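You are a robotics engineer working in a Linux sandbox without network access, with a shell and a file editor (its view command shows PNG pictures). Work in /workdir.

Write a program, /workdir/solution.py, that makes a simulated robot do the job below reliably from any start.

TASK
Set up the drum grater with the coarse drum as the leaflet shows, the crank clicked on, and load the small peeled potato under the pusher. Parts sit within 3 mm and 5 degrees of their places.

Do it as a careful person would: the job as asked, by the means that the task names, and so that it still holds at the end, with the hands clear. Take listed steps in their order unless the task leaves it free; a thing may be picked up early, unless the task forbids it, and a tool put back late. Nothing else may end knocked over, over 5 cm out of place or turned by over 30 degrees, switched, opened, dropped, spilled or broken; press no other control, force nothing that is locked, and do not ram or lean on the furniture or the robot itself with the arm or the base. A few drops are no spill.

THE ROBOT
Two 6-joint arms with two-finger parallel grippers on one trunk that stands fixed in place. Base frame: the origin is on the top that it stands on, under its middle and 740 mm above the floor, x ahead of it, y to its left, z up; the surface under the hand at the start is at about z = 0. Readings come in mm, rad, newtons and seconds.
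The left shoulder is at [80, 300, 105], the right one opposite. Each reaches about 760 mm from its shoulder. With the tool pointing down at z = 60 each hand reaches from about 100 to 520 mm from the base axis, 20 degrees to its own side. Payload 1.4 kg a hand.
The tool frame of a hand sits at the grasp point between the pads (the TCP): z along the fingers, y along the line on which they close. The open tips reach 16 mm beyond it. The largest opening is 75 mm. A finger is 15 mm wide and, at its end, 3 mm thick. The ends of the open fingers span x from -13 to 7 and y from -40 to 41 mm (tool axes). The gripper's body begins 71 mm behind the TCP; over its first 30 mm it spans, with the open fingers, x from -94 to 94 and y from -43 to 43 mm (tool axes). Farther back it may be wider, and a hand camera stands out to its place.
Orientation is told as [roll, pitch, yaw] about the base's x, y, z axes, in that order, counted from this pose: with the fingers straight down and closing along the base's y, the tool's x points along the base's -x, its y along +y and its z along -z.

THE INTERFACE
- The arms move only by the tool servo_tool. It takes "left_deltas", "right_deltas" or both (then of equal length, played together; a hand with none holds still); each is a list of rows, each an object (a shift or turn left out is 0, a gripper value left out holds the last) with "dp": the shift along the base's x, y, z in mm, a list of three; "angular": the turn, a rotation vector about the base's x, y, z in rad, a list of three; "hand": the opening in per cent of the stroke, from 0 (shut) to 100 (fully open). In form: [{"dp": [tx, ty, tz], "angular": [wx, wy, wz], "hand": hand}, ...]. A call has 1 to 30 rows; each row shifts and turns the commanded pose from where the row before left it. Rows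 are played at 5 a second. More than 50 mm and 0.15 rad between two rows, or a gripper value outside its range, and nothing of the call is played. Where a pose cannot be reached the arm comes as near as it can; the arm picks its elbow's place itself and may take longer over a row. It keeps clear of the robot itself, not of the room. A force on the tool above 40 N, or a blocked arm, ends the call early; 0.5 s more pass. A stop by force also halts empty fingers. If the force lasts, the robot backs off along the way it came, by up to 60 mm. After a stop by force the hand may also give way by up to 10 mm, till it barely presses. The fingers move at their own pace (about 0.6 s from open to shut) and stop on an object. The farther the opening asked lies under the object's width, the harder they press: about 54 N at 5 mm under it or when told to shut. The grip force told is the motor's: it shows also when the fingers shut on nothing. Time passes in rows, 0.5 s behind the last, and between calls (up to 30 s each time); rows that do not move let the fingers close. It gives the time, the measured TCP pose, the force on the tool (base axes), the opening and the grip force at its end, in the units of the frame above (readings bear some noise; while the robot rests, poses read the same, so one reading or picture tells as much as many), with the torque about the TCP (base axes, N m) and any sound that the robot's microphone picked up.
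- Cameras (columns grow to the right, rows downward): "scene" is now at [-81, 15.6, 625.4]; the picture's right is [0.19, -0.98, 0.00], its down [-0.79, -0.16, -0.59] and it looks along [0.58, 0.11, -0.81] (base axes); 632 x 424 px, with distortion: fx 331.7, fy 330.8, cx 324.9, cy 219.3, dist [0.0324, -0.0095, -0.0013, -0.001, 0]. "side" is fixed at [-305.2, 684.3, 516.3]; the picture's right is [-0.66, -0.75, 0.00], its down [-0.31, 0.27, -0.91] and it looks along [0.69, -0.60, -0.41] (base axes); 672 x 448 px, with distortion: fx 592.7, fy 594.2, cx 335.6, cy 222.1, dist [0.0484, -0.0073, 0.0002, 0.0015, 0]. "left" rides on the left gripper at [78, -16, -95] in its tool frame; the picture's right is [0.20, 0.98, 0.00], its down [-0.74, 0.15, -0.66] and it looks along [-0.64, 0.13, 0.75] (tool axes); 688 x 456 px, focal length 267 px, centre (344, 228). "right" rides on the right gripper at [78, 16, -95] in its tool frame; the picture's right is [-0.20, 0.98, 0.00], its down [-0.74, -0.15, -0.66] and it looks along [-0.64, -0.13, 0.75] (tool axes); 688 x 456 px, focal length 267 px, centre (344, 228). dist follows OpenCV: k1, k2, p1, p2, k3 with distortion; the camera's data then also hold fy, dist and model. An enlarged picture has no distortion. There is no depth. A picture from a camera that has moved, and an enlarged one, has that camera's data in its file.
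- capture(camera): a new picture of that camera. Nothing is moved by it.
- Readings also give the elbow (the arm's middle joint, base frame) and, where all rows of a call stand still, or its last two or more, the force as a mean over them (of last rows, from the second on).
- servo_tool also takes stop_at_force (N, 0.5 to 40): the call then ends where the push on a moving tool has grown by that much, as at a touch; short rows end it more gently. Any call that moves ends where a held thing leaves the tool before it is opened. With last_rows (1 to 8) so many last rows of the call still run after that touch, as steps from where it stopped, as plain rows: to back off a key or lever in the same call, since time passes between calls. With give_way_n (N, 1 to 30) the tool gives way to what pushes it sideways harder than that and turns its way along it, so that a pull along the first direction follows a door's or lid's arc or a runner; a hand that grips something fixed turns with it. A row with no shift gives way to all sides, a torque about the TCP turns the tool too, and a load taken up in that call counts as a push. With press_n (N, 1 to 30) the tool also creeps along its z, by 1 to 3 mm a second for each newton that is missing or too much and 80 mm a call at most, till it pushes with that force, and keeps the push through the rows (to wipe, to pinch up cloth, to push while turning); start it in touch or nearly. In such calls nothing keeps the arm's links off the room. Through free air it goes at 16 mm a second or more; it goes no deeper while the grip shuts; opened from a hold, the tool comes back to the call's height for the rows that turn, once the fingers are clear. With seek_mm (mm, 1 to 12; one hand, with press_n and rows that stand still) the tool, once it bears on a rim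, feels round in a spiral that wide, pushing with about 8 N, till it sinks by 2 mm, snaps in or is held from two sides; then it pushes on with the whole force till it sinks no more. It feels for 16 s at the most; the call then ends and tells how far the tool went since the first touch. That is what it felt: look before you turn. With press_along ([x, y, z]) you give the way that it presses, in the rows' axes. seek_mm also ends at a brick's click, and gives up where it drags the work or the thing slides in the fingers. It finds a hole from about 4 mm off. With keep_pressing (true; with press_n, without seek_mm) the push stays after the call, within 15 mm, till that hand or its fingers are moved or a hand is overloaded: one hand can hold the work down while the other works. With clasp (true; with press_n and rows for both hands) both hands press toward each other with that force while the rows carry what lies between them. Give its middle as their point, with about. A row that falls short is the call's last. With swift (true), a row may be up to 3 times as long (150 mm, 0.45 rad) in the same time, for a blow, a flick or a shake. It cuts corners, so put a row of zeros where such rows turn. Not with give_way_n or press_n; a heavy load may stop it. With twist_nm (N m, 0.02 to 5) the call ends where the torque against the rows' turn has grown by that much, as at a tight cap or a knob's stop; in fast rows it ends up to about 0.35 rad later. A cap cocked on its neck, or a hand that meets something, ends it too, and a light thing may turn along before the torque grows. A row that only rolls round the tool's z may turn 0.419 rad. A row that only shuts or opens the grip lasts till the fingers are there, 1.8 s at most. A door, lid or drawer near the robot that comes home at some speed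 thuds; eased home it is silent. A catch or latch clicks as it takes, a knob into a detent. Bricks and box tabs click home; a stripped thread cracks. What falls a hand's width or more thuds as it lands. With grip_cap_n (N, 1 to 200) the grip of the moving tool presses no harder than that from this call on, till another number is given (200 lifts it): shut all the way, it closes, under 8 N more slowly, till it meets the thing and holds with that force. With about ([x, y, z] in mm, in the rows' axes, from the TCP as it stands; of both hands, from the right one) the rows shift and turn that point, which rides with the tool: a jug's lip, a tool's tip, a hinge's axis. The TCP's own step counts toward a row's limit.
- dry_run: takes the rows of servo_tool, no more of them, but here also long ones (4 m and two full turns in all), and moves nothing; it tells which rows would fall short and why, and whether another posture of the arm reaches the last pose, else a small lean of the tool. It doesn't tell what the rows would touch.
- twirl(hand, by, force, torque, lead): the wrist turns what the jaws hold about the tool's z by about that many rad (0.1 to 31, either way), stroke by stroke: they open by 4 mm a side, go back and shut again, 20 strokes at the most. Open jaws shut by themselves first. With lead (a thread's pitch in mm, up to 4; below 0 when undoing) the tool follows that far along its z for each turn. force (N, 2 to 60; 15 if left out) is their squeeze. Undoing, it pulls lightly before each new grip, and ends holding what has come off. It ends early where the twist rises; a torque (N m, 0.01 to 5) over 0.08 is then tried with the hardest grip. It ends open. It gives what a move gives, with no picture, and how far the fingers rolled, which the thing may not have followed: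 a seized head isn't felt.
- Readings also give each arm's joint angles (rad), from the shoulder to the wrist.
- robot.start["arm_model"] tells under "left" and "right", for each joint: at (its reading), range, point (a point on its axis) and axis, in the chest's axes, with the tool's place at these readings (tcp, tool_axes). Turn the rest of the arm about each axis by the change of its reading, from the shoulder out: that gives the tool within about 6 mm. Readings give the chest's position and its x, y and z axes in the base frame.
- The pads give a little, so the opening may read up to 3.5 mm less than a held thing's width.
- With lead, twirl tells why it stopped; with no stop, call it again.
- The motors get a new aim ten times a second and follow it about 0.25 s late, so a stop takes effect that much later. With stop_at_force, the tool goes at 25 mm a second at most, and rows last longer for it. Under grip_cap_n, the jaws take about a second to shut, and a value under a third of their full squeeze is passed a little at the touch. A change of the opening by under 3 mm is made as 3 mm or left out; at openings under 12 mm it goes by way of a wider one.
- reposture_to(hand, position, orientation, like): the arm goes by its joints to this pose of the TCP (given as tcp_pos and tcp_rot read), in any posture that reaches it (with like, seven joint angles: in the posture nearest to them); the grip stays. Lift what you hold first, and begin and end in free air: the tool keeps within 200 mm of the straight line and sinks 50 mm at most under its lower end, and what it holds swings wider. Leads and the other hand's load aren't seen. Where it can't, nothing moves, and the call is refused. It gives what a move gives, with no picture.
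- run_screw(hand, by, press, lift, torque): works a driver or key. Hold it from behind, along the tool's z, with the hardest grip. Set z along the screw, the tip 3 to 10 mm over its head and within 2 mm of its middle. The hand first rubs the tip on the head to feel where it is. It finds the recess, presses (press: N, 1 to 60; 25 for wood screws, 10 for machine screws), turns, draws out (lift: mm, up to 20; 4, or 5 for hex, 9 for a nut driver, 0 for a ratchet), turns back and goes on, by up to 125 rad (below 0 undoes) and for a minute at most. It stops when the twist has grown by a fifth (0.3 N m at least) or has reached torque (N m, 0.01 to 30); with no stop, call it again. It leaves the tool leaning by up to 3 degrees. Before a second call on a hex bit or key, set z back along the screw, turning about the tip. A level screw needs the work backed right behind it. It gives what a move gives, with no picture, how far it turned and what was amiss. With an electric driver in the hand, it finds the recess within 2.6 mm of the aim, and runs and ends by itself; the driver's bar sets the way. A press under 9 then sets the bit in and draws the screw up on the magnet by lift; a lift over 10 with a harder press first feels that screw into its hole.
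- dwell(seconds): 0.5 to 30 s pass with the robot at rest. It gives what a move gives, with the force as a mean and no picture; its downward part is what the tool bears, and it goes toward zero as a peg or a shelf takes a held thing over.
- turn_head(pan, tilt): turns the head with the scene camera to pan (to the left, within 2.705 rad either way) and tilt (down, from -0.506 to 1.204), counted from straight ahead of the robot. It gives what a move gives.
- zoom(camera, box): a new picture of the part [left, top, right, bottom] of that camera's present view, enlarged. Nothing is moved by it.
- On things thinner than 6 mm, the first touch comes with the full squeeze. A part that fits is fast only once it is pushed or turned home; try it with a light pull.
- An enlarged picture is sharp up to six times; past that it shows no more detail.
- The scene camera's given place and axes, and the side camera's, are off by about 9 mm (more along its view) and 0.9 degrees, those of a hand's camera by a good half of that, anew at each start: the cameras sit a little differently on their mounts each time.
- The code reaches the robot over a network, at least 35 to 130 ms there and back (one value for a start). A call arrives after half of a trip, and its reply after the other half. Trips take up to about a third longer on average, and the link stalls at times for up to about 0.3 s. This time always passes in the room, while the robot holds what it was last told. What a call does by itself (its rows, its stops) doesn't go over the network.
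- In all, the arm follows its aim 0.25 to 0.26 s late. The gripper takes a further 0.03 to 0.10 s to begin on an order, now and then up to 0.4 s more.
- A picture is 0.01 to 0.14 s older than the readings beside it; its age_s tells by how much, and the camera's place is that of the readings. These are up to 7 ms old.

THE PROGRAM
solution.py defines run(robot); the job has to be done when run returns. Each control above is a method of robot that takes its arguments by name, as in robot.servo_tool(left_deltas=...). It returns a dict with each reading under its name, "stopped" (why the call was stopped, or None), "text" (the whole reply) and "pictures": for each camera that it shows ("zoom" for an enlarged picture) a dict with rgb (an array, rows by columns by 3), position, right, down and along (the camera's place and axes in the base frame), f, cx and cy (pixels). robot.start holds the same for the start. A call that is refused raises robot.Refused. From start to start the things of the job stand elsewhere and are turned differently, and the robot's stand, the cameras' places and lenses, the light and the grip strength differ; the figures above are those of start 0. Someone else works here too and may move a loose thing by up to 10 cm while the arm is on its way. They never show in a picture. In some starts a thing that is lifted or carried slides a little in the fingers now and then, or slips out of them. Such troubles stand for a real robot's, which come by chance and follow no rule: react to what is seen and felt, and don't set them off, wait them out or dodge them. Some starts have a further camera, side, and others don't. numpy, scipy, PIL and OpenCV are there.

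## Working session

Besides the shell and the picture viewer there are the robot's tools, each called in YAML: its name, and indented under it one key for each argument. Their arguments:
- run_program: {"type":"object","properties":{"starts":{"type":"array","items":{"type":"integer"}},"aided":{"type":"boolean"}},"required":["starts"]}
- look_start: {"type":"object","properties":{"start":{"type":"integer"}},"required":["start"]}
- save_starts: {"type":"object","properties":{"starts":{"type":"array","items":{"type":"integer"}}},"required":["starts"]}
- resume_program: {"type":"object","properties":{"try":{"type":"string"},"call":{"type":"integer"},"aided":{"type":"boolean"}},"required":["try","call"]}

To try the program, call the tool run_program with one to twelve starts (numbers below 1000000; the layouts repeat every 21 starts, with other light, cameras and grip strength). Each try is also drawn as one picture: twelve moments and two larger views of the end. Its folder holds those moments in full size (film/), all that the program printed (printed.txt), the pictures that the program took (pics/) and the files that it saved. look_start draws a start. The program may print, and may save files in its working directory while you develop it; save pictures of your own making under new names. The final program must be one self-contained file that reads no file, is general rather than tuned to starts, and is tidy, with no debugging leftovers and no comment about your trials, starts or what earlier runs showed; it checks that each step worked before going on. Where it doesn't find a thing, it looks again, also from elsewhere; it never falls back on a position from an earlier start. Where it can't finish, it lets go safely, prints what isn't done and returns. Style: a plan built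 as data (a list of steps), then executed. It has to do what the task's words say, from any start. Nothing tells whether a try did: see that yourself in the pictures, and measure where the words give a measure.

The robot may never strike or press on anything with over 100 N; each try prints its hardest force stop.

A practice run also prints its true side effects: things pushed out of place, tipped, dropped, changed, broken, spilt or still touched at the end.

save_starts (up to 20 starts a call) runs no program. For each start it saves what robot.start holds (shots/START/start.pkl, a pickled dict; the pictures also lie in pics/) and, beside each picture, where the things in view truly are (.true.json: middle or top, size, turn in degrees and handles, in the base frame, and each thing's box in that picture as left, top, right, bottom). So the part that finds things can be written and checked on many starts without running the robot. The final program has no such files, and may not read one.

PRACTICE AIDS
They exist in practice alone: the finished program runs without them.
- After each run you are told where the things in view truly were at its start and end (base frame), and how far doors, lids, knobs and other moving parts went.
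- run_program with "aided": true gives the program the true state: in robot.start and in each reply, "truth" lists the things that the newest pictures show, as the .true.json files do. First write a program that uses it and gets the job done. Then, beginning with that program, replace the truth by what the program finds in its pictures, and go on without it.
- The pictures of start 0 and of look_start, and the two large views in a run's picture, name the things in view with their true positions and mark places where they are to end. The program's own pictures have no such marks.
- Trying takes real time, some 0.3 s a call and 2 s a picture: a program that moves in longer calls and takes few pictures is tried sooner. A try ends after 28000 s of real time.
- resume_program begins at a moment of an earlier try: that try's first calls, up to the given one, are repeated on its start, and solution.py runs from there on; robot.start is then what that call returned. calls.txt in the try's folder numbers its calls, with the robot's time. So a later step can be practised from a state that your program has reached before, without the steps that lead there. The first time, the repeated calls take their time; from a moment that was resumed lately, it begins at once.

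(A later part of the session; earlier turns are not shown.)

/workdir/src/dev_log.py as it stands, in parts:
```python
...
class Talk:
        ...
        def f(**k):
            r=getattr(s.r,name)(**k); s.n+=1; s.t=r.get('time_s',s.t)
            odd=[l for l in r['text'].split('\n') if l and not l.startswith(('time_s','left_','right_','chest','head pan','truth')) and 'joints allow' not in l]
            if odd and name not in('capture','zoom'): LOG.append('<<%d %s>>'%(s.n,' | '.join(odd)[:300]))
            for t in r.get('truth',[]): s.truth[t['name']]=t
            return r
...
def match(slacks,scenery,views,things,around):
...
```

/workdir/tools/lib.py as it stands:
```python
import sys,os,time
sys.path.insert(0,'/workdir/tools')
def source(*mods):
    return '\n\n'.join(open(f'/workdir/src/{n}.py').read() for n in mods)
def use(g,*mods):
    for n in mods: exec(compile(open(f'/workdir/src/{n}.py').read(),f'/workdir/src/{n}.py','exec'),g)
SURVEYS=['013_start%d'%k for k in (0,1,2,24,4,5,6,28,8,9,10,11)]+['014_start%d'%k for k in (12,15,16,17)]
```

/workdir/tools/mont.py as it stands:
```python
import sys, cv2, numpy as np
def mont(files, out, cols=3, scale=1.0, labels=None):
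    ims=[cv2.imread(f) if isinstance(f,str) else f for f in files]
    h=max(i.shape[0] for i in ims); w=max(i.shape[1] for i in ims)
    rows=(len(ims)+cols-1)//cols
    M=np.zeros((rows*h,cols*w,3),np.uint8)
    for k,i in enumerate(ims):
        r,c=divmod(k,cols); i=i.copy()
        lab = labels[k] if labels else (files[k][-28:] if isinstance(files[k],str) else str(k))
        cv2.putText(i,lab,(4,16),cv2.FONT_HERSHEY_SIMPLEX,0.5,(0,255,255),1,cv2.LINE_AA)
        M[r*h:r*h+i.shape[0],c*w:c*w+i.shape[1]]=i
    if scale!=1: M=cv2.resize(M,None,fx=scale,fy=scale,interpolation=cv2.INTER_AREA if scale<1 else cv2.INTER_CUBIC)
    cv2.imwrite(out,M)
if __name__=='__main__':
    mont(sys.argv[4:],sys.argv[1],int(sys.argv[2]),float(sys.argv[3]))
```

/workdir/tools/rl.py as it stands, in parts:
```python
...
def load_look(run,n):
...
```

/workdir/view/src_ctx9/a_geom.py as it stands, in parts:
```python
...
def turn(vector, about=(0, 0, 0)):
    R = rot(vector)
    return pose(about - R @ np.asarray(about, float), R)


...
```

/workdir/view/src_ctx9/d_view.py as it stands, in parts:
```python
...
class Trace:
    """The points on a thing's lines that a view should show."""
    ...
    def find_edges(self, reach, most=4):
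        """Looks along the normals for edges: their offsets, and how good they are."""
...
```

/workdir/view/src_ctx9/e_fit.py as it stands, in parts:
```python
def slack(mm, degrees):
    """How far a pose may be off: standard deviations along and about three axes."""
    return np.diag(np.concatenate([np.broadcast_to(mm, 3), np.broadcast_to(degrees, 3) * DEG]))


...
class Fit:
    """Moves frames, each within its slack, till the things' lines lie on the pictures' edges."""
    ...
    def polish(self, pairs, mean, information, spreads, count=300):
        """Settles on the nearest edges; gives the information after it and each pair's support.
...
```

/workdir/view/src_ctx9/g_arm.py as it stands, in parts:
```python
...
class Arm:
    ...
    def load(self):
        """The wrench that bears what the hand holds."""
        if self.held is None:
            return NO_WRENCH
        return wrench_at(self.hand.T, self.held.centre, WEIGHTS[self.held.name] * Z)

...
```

View /workdir/view/m.png

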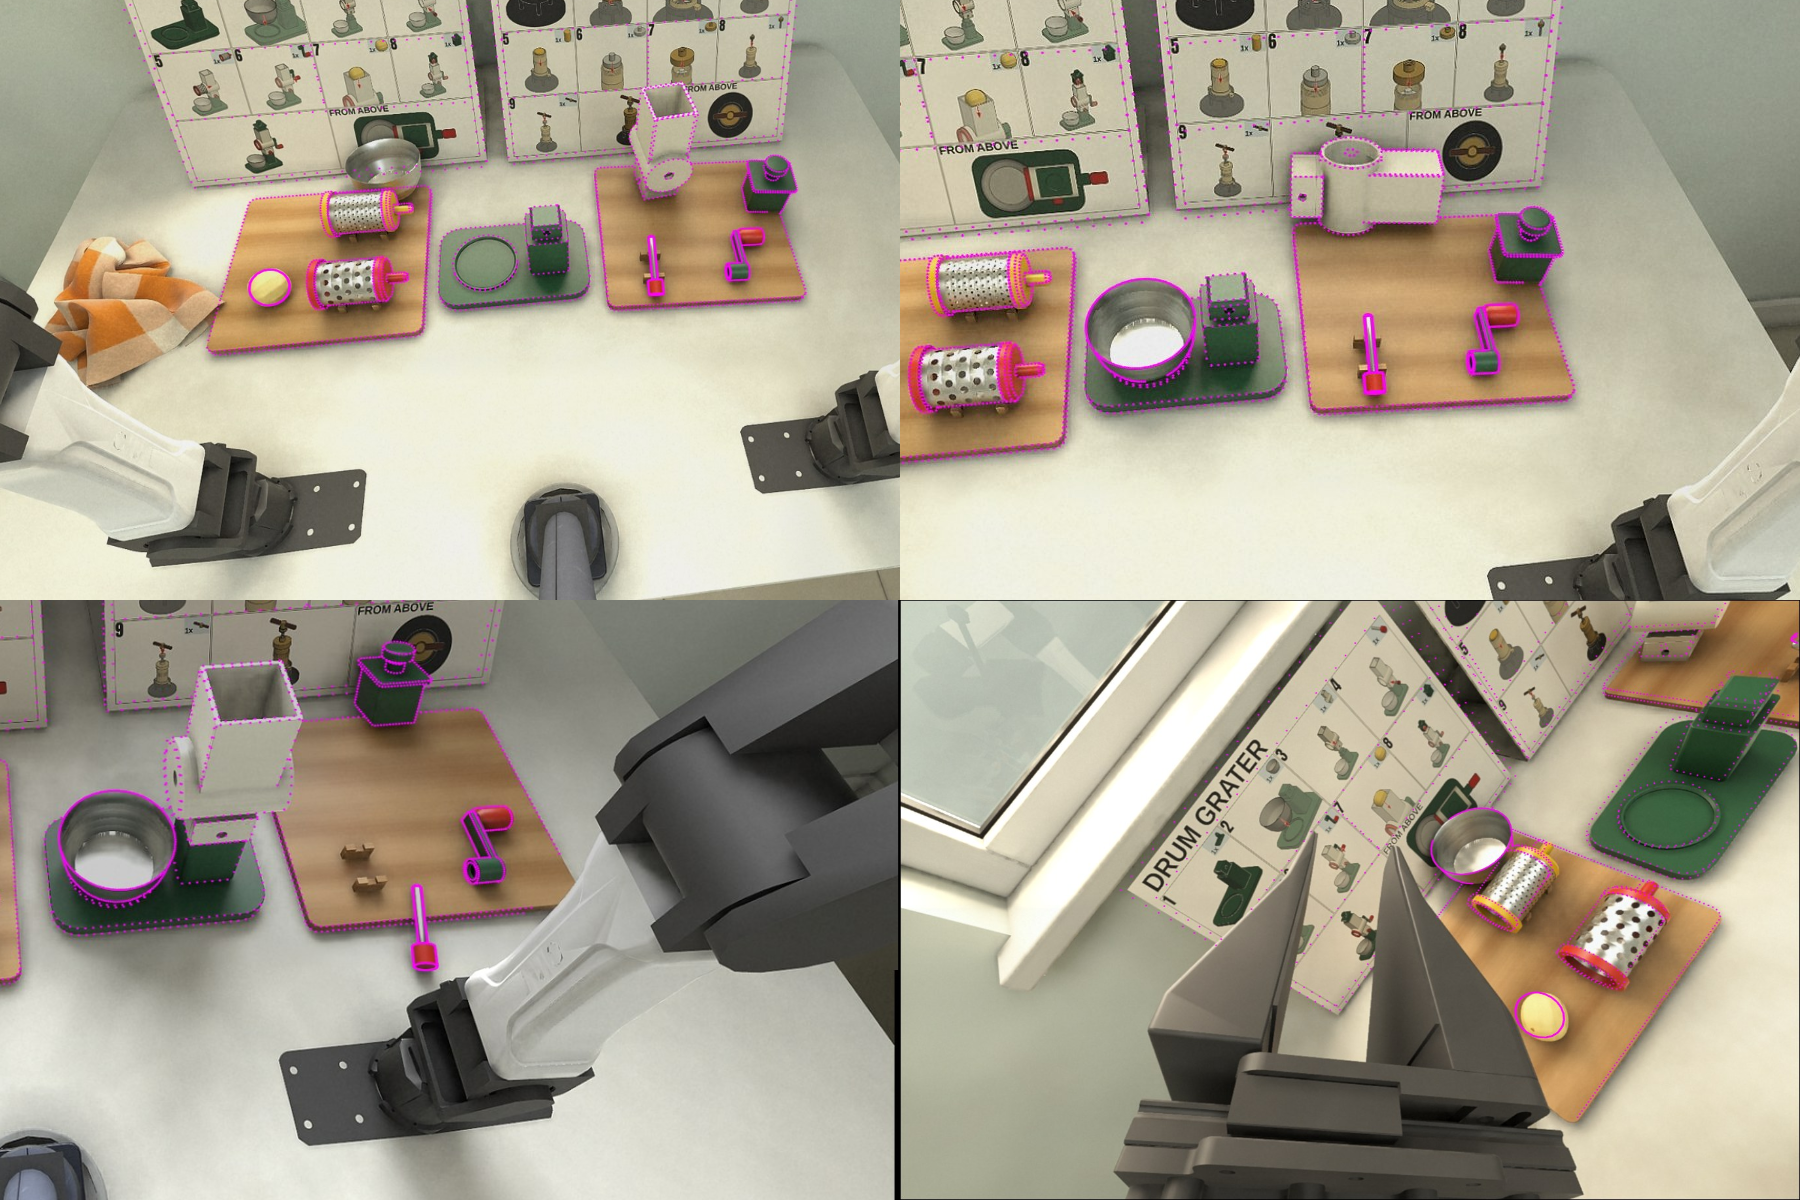

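```bash
cd /workdir; sed -n '/survey 22/,/survey 37/p' runs/031_start16/log.txt | cut -c1-200 | grep -v '^ *\. (' | head -40; python - <<'EOF'
import cv2,numpy as np,glob
def fit(f,b=None):
    im=cv2.imread(f)
    if b: im=im[b[1]:b[3],b[0]:b[2]]
    im=cv2.resize(im,(630,420)); cv2.putText(im,f[-16:],(5,15),0,0.5,(0,255,255)); return im
d='runs/031_start16/'
fs=sorted(glob.glob(d+'v02[3-7]_*.jpg'))[:8]
ims=[fit(d+'v022_survey.jpg',(1000,400,1600,800))]+[fit(f) for f in fs]
while len(ims)%3: ims.append(0*ims[0])
cv2.imwrite('view/m.png',np.vstack([np.hstack(ims[k:k+3]) for k in range(0,len(ims),3)]))
EOF
```

```text
  [176 232s 404r] survey 22 missing [] bas[268,-129,52] fin[341,65,38] dru[234,65,39] cra[254,-438,21] pin[236,-315,33] bow<0.0 1.3> pot[222,183,32] hou[410,-247,51] pus[443,-406,40]
[176 232s 404r] fit housing
  . [ 2.8  3.1 10.   inf]
  [176 232s 407r] pick right housing grip([22.  0. 62.] w63 back55)
    [182 275s 440r] look 23 s:hou64 r:boa72,boa75,bas68,hou60 | hou 3.5/1.5
    [184 275s 442r] look 24 s:hou64 r:boa70,bas63,hou60 | hou 0.2/0.2
    [190 280s 448r] look 25 s:hou64 r:boa73,bas65,hou56 | hou 0.4/0.1
    [199 288s 457r] look 26 s:hou68 r:bas70,hou55 | hou 0.4/0.5
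    . opening 61.7
    [203 293s 466r] look 27 s:hou63 r:boa68,boa81,bas63,hou59 | hou 1.4/0.3
  . pass 10.3
  [203 293s 467r] hand_over right  grip([-22.   0.  62.] w63 back56)
    [207 306s 492r] look 28 s:hou82 r:boa65,hou61 | hou 0.6/0.5
    [214 322s 521r] look 29 s:hou82 r:boa65,hou57 l:boa73,bas56,hou54,bow69 | hou 4.4/0.6
    [224 331s 536r] look 30 s:hou83 r:boa64,hou59 l:boa72,bas58,hou53,bow70 | hou 0.6/0.3
    [233 339s 553r] look 31 s:hou82 r:boa63,hou58 l:boa76,bas58,hou49,bow85 | hou 0.3/0.3
    . opening 61.7
    [234 342s 558r] let_go right left hand
    [241 360s 587r] look 32 s:hou85 l:boa75,bas59,hou47,bow75 | hou 0.1/0.1
  . seat 2.2
  [241 360s 587r] insert left
    . watch 0.83 of 21
    [248 376s 620r] look 33 s:boa75,boa32,bas59,hou79,bow72 r:boa63,boa55,bas58,hou58,bow28 l:boa44,hou47 | hou 0.4/1.0 bas 6.7/2.3
    [252 383s 631r] look 34 s:boa75,boa26,bas58,hou78,bow70 r:boa65,boa56,bas56,hou61,bow25 l:boa34,bas67,hou48 | hou 1.2/0.3 bas 2.4/0.4
    . off 0.4 0.2 (1.4) (1.5) (0.7) (0.3)
    [259 388s 647r] look 35 s:boa73,boa26,bas60,hou78,bow69 r:boa65,boa56,bas55,hou68,bow31 l:boa57,hou45 | hou 0.7/0.6 bas 1.9/0.6
    . off 0.4 0.3 33.6~0.4/0/-1 33.2~2.2/1/-1 28.1~1.4/0/-2 23.9~0.2/0/-0 19.8~0.3/0/-0 16.2~0.5/0/-1 13.3~0.5/0/-1 9.9~0.2/0/-0 8.4~0.6/0/-1 5.3~0.8/0/2 5.2~1.5/1/5 5.0~2.1/2/2 4.9~1.9/3/5 4.7~2.1/4/
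  [278 409s 682r] let_go left base
  [284 415s 691r] look 36 s:boa73,boa27,bas59,hou61,bow65 r:boa61,boa58,bas59,hou65,bow-11 l:boa53,hou57 | hou 2.2/0.5 bas 1.5/0.5
[284 415s 691r] take_stock
  . boa77 boa60 bas61 fin59 dru65 cra63 pin61 pot39 pus60 bow74 hou63 hopper 0.00
  [299 440s 718r] survey 37 missing ['potato'] bas[268,-129,52] fin[341,65,38] dru[234,65,39] cra[254,-438,21] pin[236,-315,33] bow<0.0 1.4> hou<0.2 0.9> pus[440,-404,43]
```

View /workdir/view/m.png

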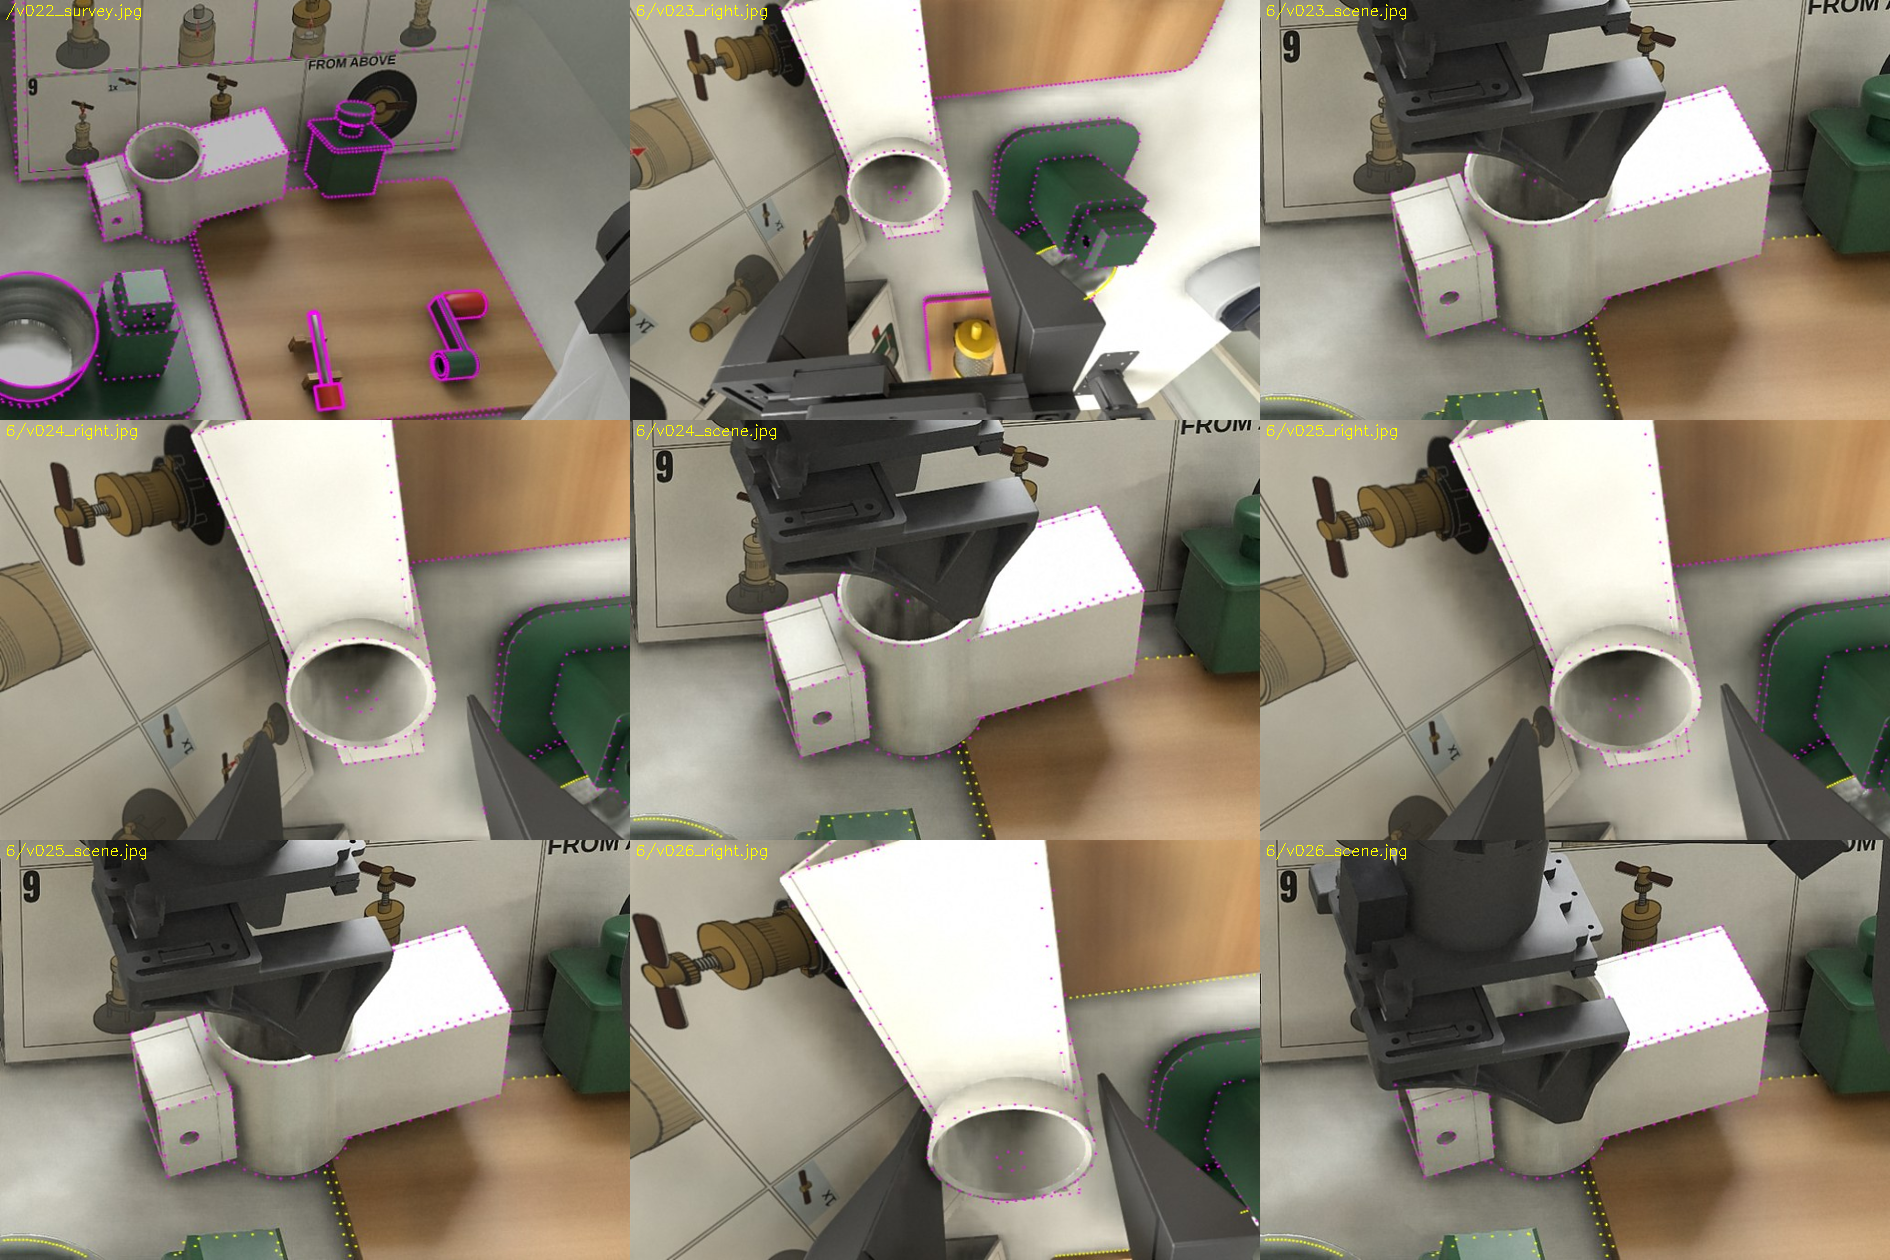

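```bash
cd /workdir/tools; cat rl.py; sed -n 1,58p ../src/b_shape.py; ls ../runs/*/look0*.pkl | cut -d/ -f3 | sort | uniq -c | awk '{printf "%s ",$2}'; df -h /workdir | tail -1
```

```text
# replay looks: python tools/rl.py RUN_startN n1,n2 | all   (V=1 draws view/a.png)
from lib import *
import pickle,glob
use(globals(),'a_geom','b_shape','c_parts','d_view','e_fit')
from mont import mont
def load_look(run,n):
    D=pickle.load(open('/workdir/runs/%s/look%03d.pkl'%(run,n),'rb')); F=[]
    for name,local,sl,par,sh in D['frames']:
        shape=None if sh is None else Balls(*sh[1:]) if sh[0]=='balls' else hand_shape(*sh[1:]) if sh[0]=='hand' else SHAPES[sh[1]]
        f=Frame(name,local,shape); f.slack=sl; F.append(f)
    for f,d in zip(F,D['frames']): f.parent=None if d[3] is None else F[d[3]]
    views=[View(F[c],dict(rgb=cv2.imdecode(j,1),f=f,cx=m[0],cy=m[1]),w) for c,f,m,w,j in D['views']]
    g=lambda k:[F[i] for i in D[k]]
    free=[{F[i]:S for i,S in c.items()} for c in D['free']] if isinstance(D['free'][0],dict) else [{f:f.slack for f in g('free')}]
    return free,g('scenery'),views,g('things'),g('around')
def overlay(view,things,scenery,fit):
    im=view.rgb[...,::-1].copy()
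    for t in things:
        for p in Trace(view,t,scenery,400).pixels: cv2.circle(im,tuple(np.rint(p*16).astype(int).tolist()),12,(255,0,255) if fit is None or (view,t) in fit.pairs else (0,255,255),-1,cv2.LINE_AA,4)
    return im
if __name__=='__main__':
    run=sys.argv[1]; ims=[]; lab=[]
    ns=[int(f[-7:-4]) for f in sorted(glob.glob('/workdir/runs/%s/look*.pkl'%run))] if sys.argv[2]=='all' else map(int,sys.argv[2].split(','))
    for n in ns:
        a=free,scenery,views,things,around=load_look(run,n); t0=time.time(); before=[inv(views[-1].camera.T)@t.T for t in things]
        fit=match(*a)[0]
        print(n,*[v.camera.name[0]+':'+','.join('%s%d'%(t.name[:3],100*s) for (w,t),s in fit.support.items() if w is v) for v in views],'| u2 %.0f'%(fit.u@fit.u),
          *['%s %.1f/%.1f'%(t.name[:3],np.linalg.norm(apply(B,t.shape.centre)-apply(inv(views[-1].camera.T)@t.T,t.shape.centre)),gap(B,inv(views[-1].camera.T)@t.T)[1]/DEG) for t,B in zip(things,before)],'%.1fs'%(time.time()-t0))
        if os.environ.get('V'):
            for v in views: ims.append(overlay(v,things+around,scenery,fit)); lab.append('%d %s'%(n,v.camera.name))
    if ims: mont(ims,'/workdir/view/a.png',2 if len(ims)<5 else 3,1 if len(ims)<5 else 0.75,lab)
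# ----------------------------------------------------------------------------
# Shapes: unions of convex solids, with the lines that show in a picture
# ----------------------------------------------------------------------------

COLOURS = ('green', 'red', 'cream', 'steel', 'yellow', 'black', 'wood', 'potato')


class Solid:
    """A convex body lofted through rings of corners that run anticlockwise."""

    def __init__(self, colour, rings, lines=True, shown=slice(None)):
        rings = np.asarray(rings, float)
        after = np.roll(rings, -1, 1)
        axis = unit(np.cross(rings[0], after[0]).sum(0))
        walls = unit(np.cross(after[1:] - rings[:-1], rings[1:] - after[:-1]))
        caps = np.broadcast_to(axis, rings[:1].shape)
        faces = np.concatenate([-caps, walls, caps])
        normals = np.concatenate([walls.reshape(-1, 3), [-axis, axis]])
        self.colour = COLOURS.index(colour)
        self.corners = rings.reshape(-1, 3)
        self.planes = normals, (self.corners @ normals.T).max(0)
        self.centre = (self.corners.min(0) + self.corners.max(0)) / 2
        self.half = self.corners.max(0) - self.centre
        self.radius = np.linalg.norm(self.corners - self.centre, axis=1).max()
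        self.wires = np.concatenate([np.stack(ends, -2).reshape(-1, 2, 3)
                                     for ends in ((rings, after), (rings[:-1], rings[1:]))])
        around = np.stack([rings, after, faces[:-1], faces[1:]], -2)[shown].reshape(-1, 4, 3)
        along = np.stack([rings[:-1], rings[1:], np.roll(walls, 1, 1), walls], -2).reshape(-1, 4, 3)
        self.edges = np.concatenate([around, along])[:None if lines else 0]

    def mark(self, ring, normal):
        """Adds the outline of an opening in the face with this normal."""
        normal = np.broadcast_to(normal, ring.shape)
        self.edges = np.concatenate([self.edges, np.stack([ring, np.roll(ring, -1, 0), normal, normal], 1)])
        return self

    def height_over(self, points):
        """How far points lie outside at the least; below zero inside."""
        return (points @ self.planes[0].T - self.planes[1]).max(-1)

    def blocks(self, eye, rays):
        """Which of the stretches from eye to eye + rays pass through the body."""
        normals, offsets = self.planes
        slope = rays @ normals.T
        with np.errstate(divide='ignore', invalid='ignore'):
            t = (offsets - 0.2 - normals @ eye) / slope
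        enter = np.where(slope < 0, t, 0).max(1)
        return enter < np.where(slope >= 0, t, 1).min(1)


def circle(centre, radius, axis=Z, corners=40):
    a = np.arange(corners) * 2 * math.pi / corners
    u = np.roll(np.abs(axis), 1)
    return centre + radius * (np.outer(np.cos(a), u) + np.outer(np.sin(a), np.cross(axis, u)))


def oblong(centre, length, width, radius=0.0):
    """A level rectangle, with round corners if radius is given."""
020_start0 020_start1 021_start0 022_start0 023_start0 023_start1 023_start2 023_start6 024_start1 024_start2 024_start6 024_start8 026_start1 026_start2 026_start6 026_start8 028_start1 028_start2 028_start4 028_start8 029_start47 029_start52 029_start54 029_start6 029_start60 030_start45 030_start49 030_start51 030_start53 030_start57 031_start13 031_start14 031_start16 031_start17 031_start19 /dev/vda        252G  8.4G   73G  11% /
```

```bash
cd /workdir/tools; cat > t28.py <<'EOF'
from rl import *
from scipy.spatial.distance import cdist
LOOK_ALIKE = {'housing': turn(math.pi * Z), 'pusher': turn(math.pi / 2 * Z)}
name=sys.argv[1]
def test(thing,views,scenery):
    start=thing.local; res=[]
    for change in (np.eye(4), LOOK_ALIKE[thing.name]):
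        thing.local=start@change
        trial=Fit({thing:slack(2,1.5)},scenery)
        _,support=trial.polish([(v,thing) for v in views],trial.u,trial.information,(3,1.6,1))
        tr=[Trace(v,thing,scenery,600) for v in views]
        for t in tr:
            if len(t): t.find_edges(4)
        res.append((np.mean(list(support.values())),tr))
    thing.local=start
    ev=[];nn=[]
    for k in (0,1):
        g=[]
        for a,b in zip(res[k][1],res[1-k][1]):
            if len(a) and len(b):
                tell=cdist(a.pixels,b.pixels).min(1)>np.maximum(3,2.0*a.scale)
                good=(a.good*np.exp(-0.5*(a.offsets/np.maximum(1.2,0.4*a.scale)[:,None])**2)).max(1)
                g+=list(good[tell])
        ev.append(np.sum(g)); nn.append(len(g))
    return res[0][0]-res[1][0],ev,nn
for run in sys.argv[2:]:
    out=[]
    for f in sorted(glob.glob('/workdir/runs/%s/look*.pkl'%run)):
        D=pickle.load(open(f,'rb')); fr=D['frames'][D['things'][0]]
        if fr[0]!=name: continue
        par=fr[3] is not None and D['frames'][fr[3]][0]
        if par in('base','housing') and out and out[-1][0]=='S': break
        n=int(f[-7:-4]); a=free,scenery,views,things,around=load_look(run,n); fit=match(*a)[0]
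        vs=[v for v,t in fit.pairs if t is things[0]]
        if not vs: continue
        d,ev,nn=test(things[0],vs,scenery)
        out.append('%s%d:%+d(%d/%d %d/%d)'%('L' if not par else 'H' if 'hand' in par else 'S',n,1000*d,ev[0],nn[0],ev[1],nn[1]))
    print(run,*out,flush=True)
EOF
export OMP_NUM_THREADS=1; (timeout 560 python t28.py housing 031_start16 031_start19 031_start13 030_start57 030_start53 > /tmp/o1 2>&1 &); timeout 560 python t28.py housing 031_start17 030_start45 030_start49 030_start51 029_start52 029_start54; sleep 5; cat /tmp/o1
```

```text
031_start17 L20:+67(72/114 2/62) L21:+87(74/117 4/67) L22:+52(74/118 6/70) L23:+135(75/87 5/58) L24:+123(76/92 5/56) H25:+142(80/98 3/49) L27:+310(33/36 3/49) L28:+325(30/33 1/43) L29:+219(51/57 3/73) L30:+206(43/52 1/67) H31:+223(43/53 2/69) L33:+118(54/102 4/83) L34:+102(49/108 2/84) L35:+156(44/90 4/77) H36:+96(38/87 2/71) H37:+67(30/66 2/50) H38:+81(37/97 3/62) H39:+89(40/96 2/56) H40:+97(39/96 2/49) H41:+119(13/61 1/19) H42:+46(43/88 1/63) H43:+71(55/97 3/72) H44:+70(60/100 2/53) S45:+115(95/130 3/109)
030_start45 L13:+75(43/57 0/14) L14:+67(42/56 6/18) L15:+59(41/54 2/12) L16:+61(35/83 18/50) L17:+44(45/81 2/25) L18:+49(45/73 2/21) H19:+40(41/84 1/30) H20:+75(70/113 2/102) H21:+84(71/114 2/102) H22:+91(73/123 3/102) H23:+92(72/118 4/106) H24:+83(71/114 2/109) S25:+92(85/117 4/129)
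030_start49 L13:+218(32/38 3/60) L14:+219(36/41 4/64) L15:+198(39/45 3/72) L16:+229(25/28 3/40) H17:+162(57/65 1/84) H18:+147(61/95 4/67) H19:+114(120/168 7/82) H20:+121(125/170 8/86) H21:+153(65/98 8/63) H22:+163(62/93 8/58) H23:+189(78/138 4/46) H24:+147(39/72 4/74) H25:+135(38/72 6/76) H26:+131(39/71 6/74) H27:+139(36/67 6/73) S28:+96(97/124 6/86)
030_start51 L20:+81(93/131 9/96) L21:+97(97/137 12/100) L22:+210(4/10 0/5) L23:+281(10/18 1/15) H24:+277(17/27 4/31) H25:+119(80/107 5/69) H26:+107(87/110 1/60) H27:+118(89/109 1/62) S28:+194(50/70 15/36)
029_start52 L18:+93(78/125 12/79) L19:+119(59/98 10/77) L20:+95(70/111 13/81) L21:+315(11/17 1/13) H22:+308(13/23 1/23) H23:+147(75/119 3/77) H24:+180(71/111 5/66) H25:+173(79/120 4/74) S26:+101(38/76 1/30)
029_start54 L14:+203(32/37 1/132) L15:+217(33/38 1/133) L16:+222(31/39 9/149) L17:+219(26/39 7/152) H18:+256(36/38 16/148) H19:+79(25/60 5/107) H20:+82(26/61 7/107) H21:+112(101/144 11/130) H22:+86(100/146 9/130) H23:+65(57/138 12/131) H24:+18(46/117 7/38) H25:+80(31/79 6/46) H26:+78(32/82 7/46) H27:+59(29/80 4/50) H28:+78(41/88 6/63) S29:+154(107/175 9/115)
031_start16 L17:+34(14/56 1/21) L18:+19(14/59 1/23) L19:+62(13/54 1/22) L20:+66(16/58 2/19) H21:+57(14/60 1/19) L23:-8(2/22 18/71) L24:+6(1/23 10/71) L25:+3(1/19 7/62) L26:-13(0/22 3/32) H27:-10(1/17 2/33) H28:+34(13/53 33/67) H29:-53(13/136 50/88) H30:-57(13/138 49/89) H31:-35(7/106 24/63) H32:-103(16/99 27/45) H33:-55(8/102 37/68) H34:-56(10/101 46/76) H35:-42(9/100 37/81) S36:-158(3/128 76/104)
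031_start19 L33:+135(8/39 1/14) L34:+158(9/55 5/45) L41:+137(22/59 1/26) L42:+132(15/40 1/15) L43:+225(8/54 5/44) H44:+195(27/71 2/44) L48:+118(5/28 0/16) L49:+139(3/28 0/15) L50:+210(8/33 0/18) L51:+217(20/62 2/31) H52:+223(16/57 1/40) H53:+256(25/67 2/36) L60:+25(14/42 0/16) L61:+70(16/47 3/22) L62:+22(36/99 3/39) L63:+26(52/109 2/37) H64:+80(71/104 5/35) H65:+136(97/120 4/98) H66:+143(83/105 3/99) H67:+141(58/73 2/72) H68:+118(60/74 2/75) S69:+153(32/67 2/107)
031_start13 L24:+93(64/115 12/45) L25:+2(21/55 1/22) L26:+154(58/84 4/38) L27:+72(67/111 8/44) L28:+74(79/98 4/34) L30:+168(40/91 9/47) L31:+143(78/117 5/43) L32:+51(60/89 7/45) L33:+49(48/81 5/41) H34:+107(69/81 6/44) H35:+138(105/122 6/149) H36:+148(108/131 6/158) H37:+143(108/130 11/162) H38:+138(111/132 12/165) S39:+148(80/120 7/161)
030_start57 L19:-71(4/39 85/134) L21:+58(37/103 1/42) L22:+68(35/88 0/38) L23:+74(11/29 0/13) L24:+71(15/32 4/38) H25:+82(9/34 3/52) H26:+128(10/26 0/35) H27:+83(35/91 11/67) H28:+79(27/72 3/51) H29:+93(47/95 11/71) H30:+73(28/92 1/16) H31:+107(44/98 4/54) H32:+125(24/69 2/28) H33:+105(38/92 2/55) S34:+135(85/132 13/115)
030_start53 L18:+144(25/33 1/78) L19:+126(32/42 1/99) L20:+165(34/42 2/82) L21:+172(31/39 1/85) L23:+156(33/44 1/85) L24:+161(27/34 1/75) L25:+177(31/40 1/82) H26:+186(25/34 2/69) H27:+101(101/128 6/104) H28:+94(99/126 4/91) H29:+99(106/133 3/98) S30:+98(95/132 2/98)
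```

```bash
cd /workdir/tools; export OMP_NUM_THREADS=1; sed -i 's/np.maximum(3,2.0\*a.scale)/np.maximum(2.5,float(os.environ.get("K",2))*a.scale)/' t28.py; export K=1.3; (timeout 560 python t28.py pusher 031_start19 031_start13 030_start57 030_start53 029_start60 029_start6 > /tmp/o1 2>&1; timeout 300 python t28.py housing 031_start16 >>/tmp/o1 &) & timeout 560 python t28.py pusher 031_start17 030_start49 030_start51 029_start52 029_start54 028_start1 028_start2; sleep 45; cat /tmp/o1
```

```text
031_start17 L146:+118(61/101 17/105) L147:+105(66/103 15/105) L148:+113(60/97 13/97) L150:+165(26/59 5/58) L151:+157(27/59 6/63) L152:+130(43/73 9/77) L153:+125(23/57 6/57) H154:+135(41/58 11/69) H155:+93(79/194 16/204) H156:+139(54/141 13/147) H157:+131(66/145 10/145) S158:+85(35/83 3/97)
030_start49 L102:+188(62/81 23/163) L103:+210(53/71 18/120) L104:+149(45/52 24/76) H105:+182(122/197 24/188) H106:+201(57/131 17/141) H107:+200(101/173 12/143) H108:+210(101/173 13/145) H109:+212(108/166 14/162) H110:+190(91/161 15/147) H111:+185(108/163 14/162) S112:+145(57/86 4/87)
030_start51 L93:+140(81/164 19/93) L94:+125(40/75 8/52) L95:+56(1/16 6/49) L97:+205(39/80 25/83) L98:+214(51/101 41/138) L99:+133(43/114 16/122) H100:+125(141/202 27/177) H101:+121(129/208 15/207) H102:+93(135/212 52/239) H103:+108(134/218 18/208) S104:+133(69/94 7/92)
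029_start52 L95:+214(92/161 11/163) L96:+209(67/118 6/100) L97:+118(31/54 1/44) H98:+157(88/116 3/105) H99:+113(102/165 5/171) H100:+115(105/174 5/178) H101:+117(109/177 7/171) H102:+109(109/175 6/165) S103:+122(70/100 6/117)
029_start54 L100:+85(17/31 1/30) L101:+92(12/25 0/20) L102:+74(7/17 0/19) L103:+56(8/19 0/19) H104:+68(12/19 0/21) H105:+43(5/19 0/23) L107:+196(61/126 11/118) L108:+181(67/159 13/120) L109:+92(29/63 3/69) H110:+93(57/132 12/142) H111:+192(84/125 10/110) H112:+221(106/137 7/120) H113:+191(97/135 24/130) H114:+208(110/145 13/126) H115:+204(73/122 8/100) H116:+176(93/131 17/119) H117:+186(105/145 12/115) H118:+210(80/115 10/100) H119:+114(32/37 2/40) H121:+188(86/122 15/117) H122:+135(116/156 12/146) H123:+161(137/177 14/169) S124:+190(66/84 5/89)
028_start1 L112:+210(64/96 15/104) L113:+188(61/82 11/88) L114:+111(93/147 22/144) H115:+193(131/192 13/179) H116:+144(120/176 9/162) H117:+139(133/197 12/186) H118:+148(124/186 12/174) S119:+104(22/76 5/75)
028_start2 L96:+199(45/88 1/103) L97:+278(46/84 0/93) L98:+176(57/94 2/104) H99:+245(84/111 4/128) H100:+143(98/181 9/194) H101:+129(99/195 10/195) H102:+128(97/200 10/200) S103:+150(80/136 7/154)
031_start19 L195:+66(11/16 0/12) L196:+47(9/39 0/5) L197:+9(0/0 4/11) L199:+65(19/26 8/33) L200:+27(23/56 4/11) L201:-12(0/0 2/6) H202:+90(28/35 0/27) H203:+122(118/184 6/190) H204:+146(129/224 48/245) H205:+113(110/177 7/182) H206:+147(125/202 14/202) H207:+124(133/231 15/223) H208:+118(108/203 16/189) S209:+61(48/80 3/82)
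031_start13 L146:+203(98/154 18/159) L147:+241(123/160 16/169) L148:+206(94/147 7/139) H149:+264(75/118 4/123) L151:+295(156/192 11/181) L152:+314(155/190 11/175) L153:+293(139/169 20/144) H154:+344(216/252 35/247) H155:+257(120/163 7/154) H156:+213(130/189 11/169) H157:+239(140/196 13/190) H158:+239(112/202 14/186) H159:+152(43/77 2/54) H160:+100(89/199 12/225) H161:+130(63/159 5/183) H162:+126(80/189 13/209) S163:+127(66/90 7/99)
030_start57 L96:+162(73/115 24/122) L97:+163(68/106 28/125) L98:+177(173/213 26/191) L99:+150(103/148 31/152) H100:+189(150/232 24/205) H101:+182(151/196 5/188) H102:+183(160/214 25/228) H103:+194(147/203 5/187) S104:+116(49/102 12/96)
030_start53 L93:+19(10/28 5/28) L94:+23(9/29 4/28) L95:+17(6/28 2/29) H96:+23(48/63 12/40) H97:+138(127/182 6/173) H98:+154(130/216 16/209) H99:+143(152/245 14/224) S100:+109(64/99 8/102)
029_start60 L98:+63(1/4 2/32) L99:+36(4/15 0/1) L100:-10(0/0 1/4) L101:+23(0/0 0/0) H102:-10(32/33 0/36) H103:+201(141/181 30/209) H104:+173(123/169 14/167) H105:+178(117/169 47/207) H106:+181(114/161 8/154) H107:+175(117/164 8/161) S108:+91(44/99 5/91)
029_start6 L96:+48(15/26 1/28) L97:+17(37/83 1/27) L98:+89(34/92 0/44) H99:+177(77/105 3/117) H100:+130(97/169 3/149) H101:+135(139/223 12/207) H102:+137(113/189 4/172) H103:+131(111/191 6/175) S104:+106(39/100 5/89)
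031_start16 L17:+34(45/114 25/80) L18:+19(47/109 21/80) L19:+62(53/127 30/100) L20:+66(43/125 24/84) H21:+57(66/127 29/90) L23:-8(29/74 43/111) L24:+6(35/90 37/125) L25:+3(37/92 39/123) L26:-13(46/102 36/97) H27:-10(45/108 42/106) H28:+34(54/122 68/138) H29:-53(53/208 84/159) H30:-57(56/209 84/161) H31:-35(61/192 72/154) H32:-103(28/121 44/71) H33:-55(32/152 67/117) H34:-56(38/148 72/113) H35:-42(33/154 69/127) S36:-158(28/194 116/158)
```

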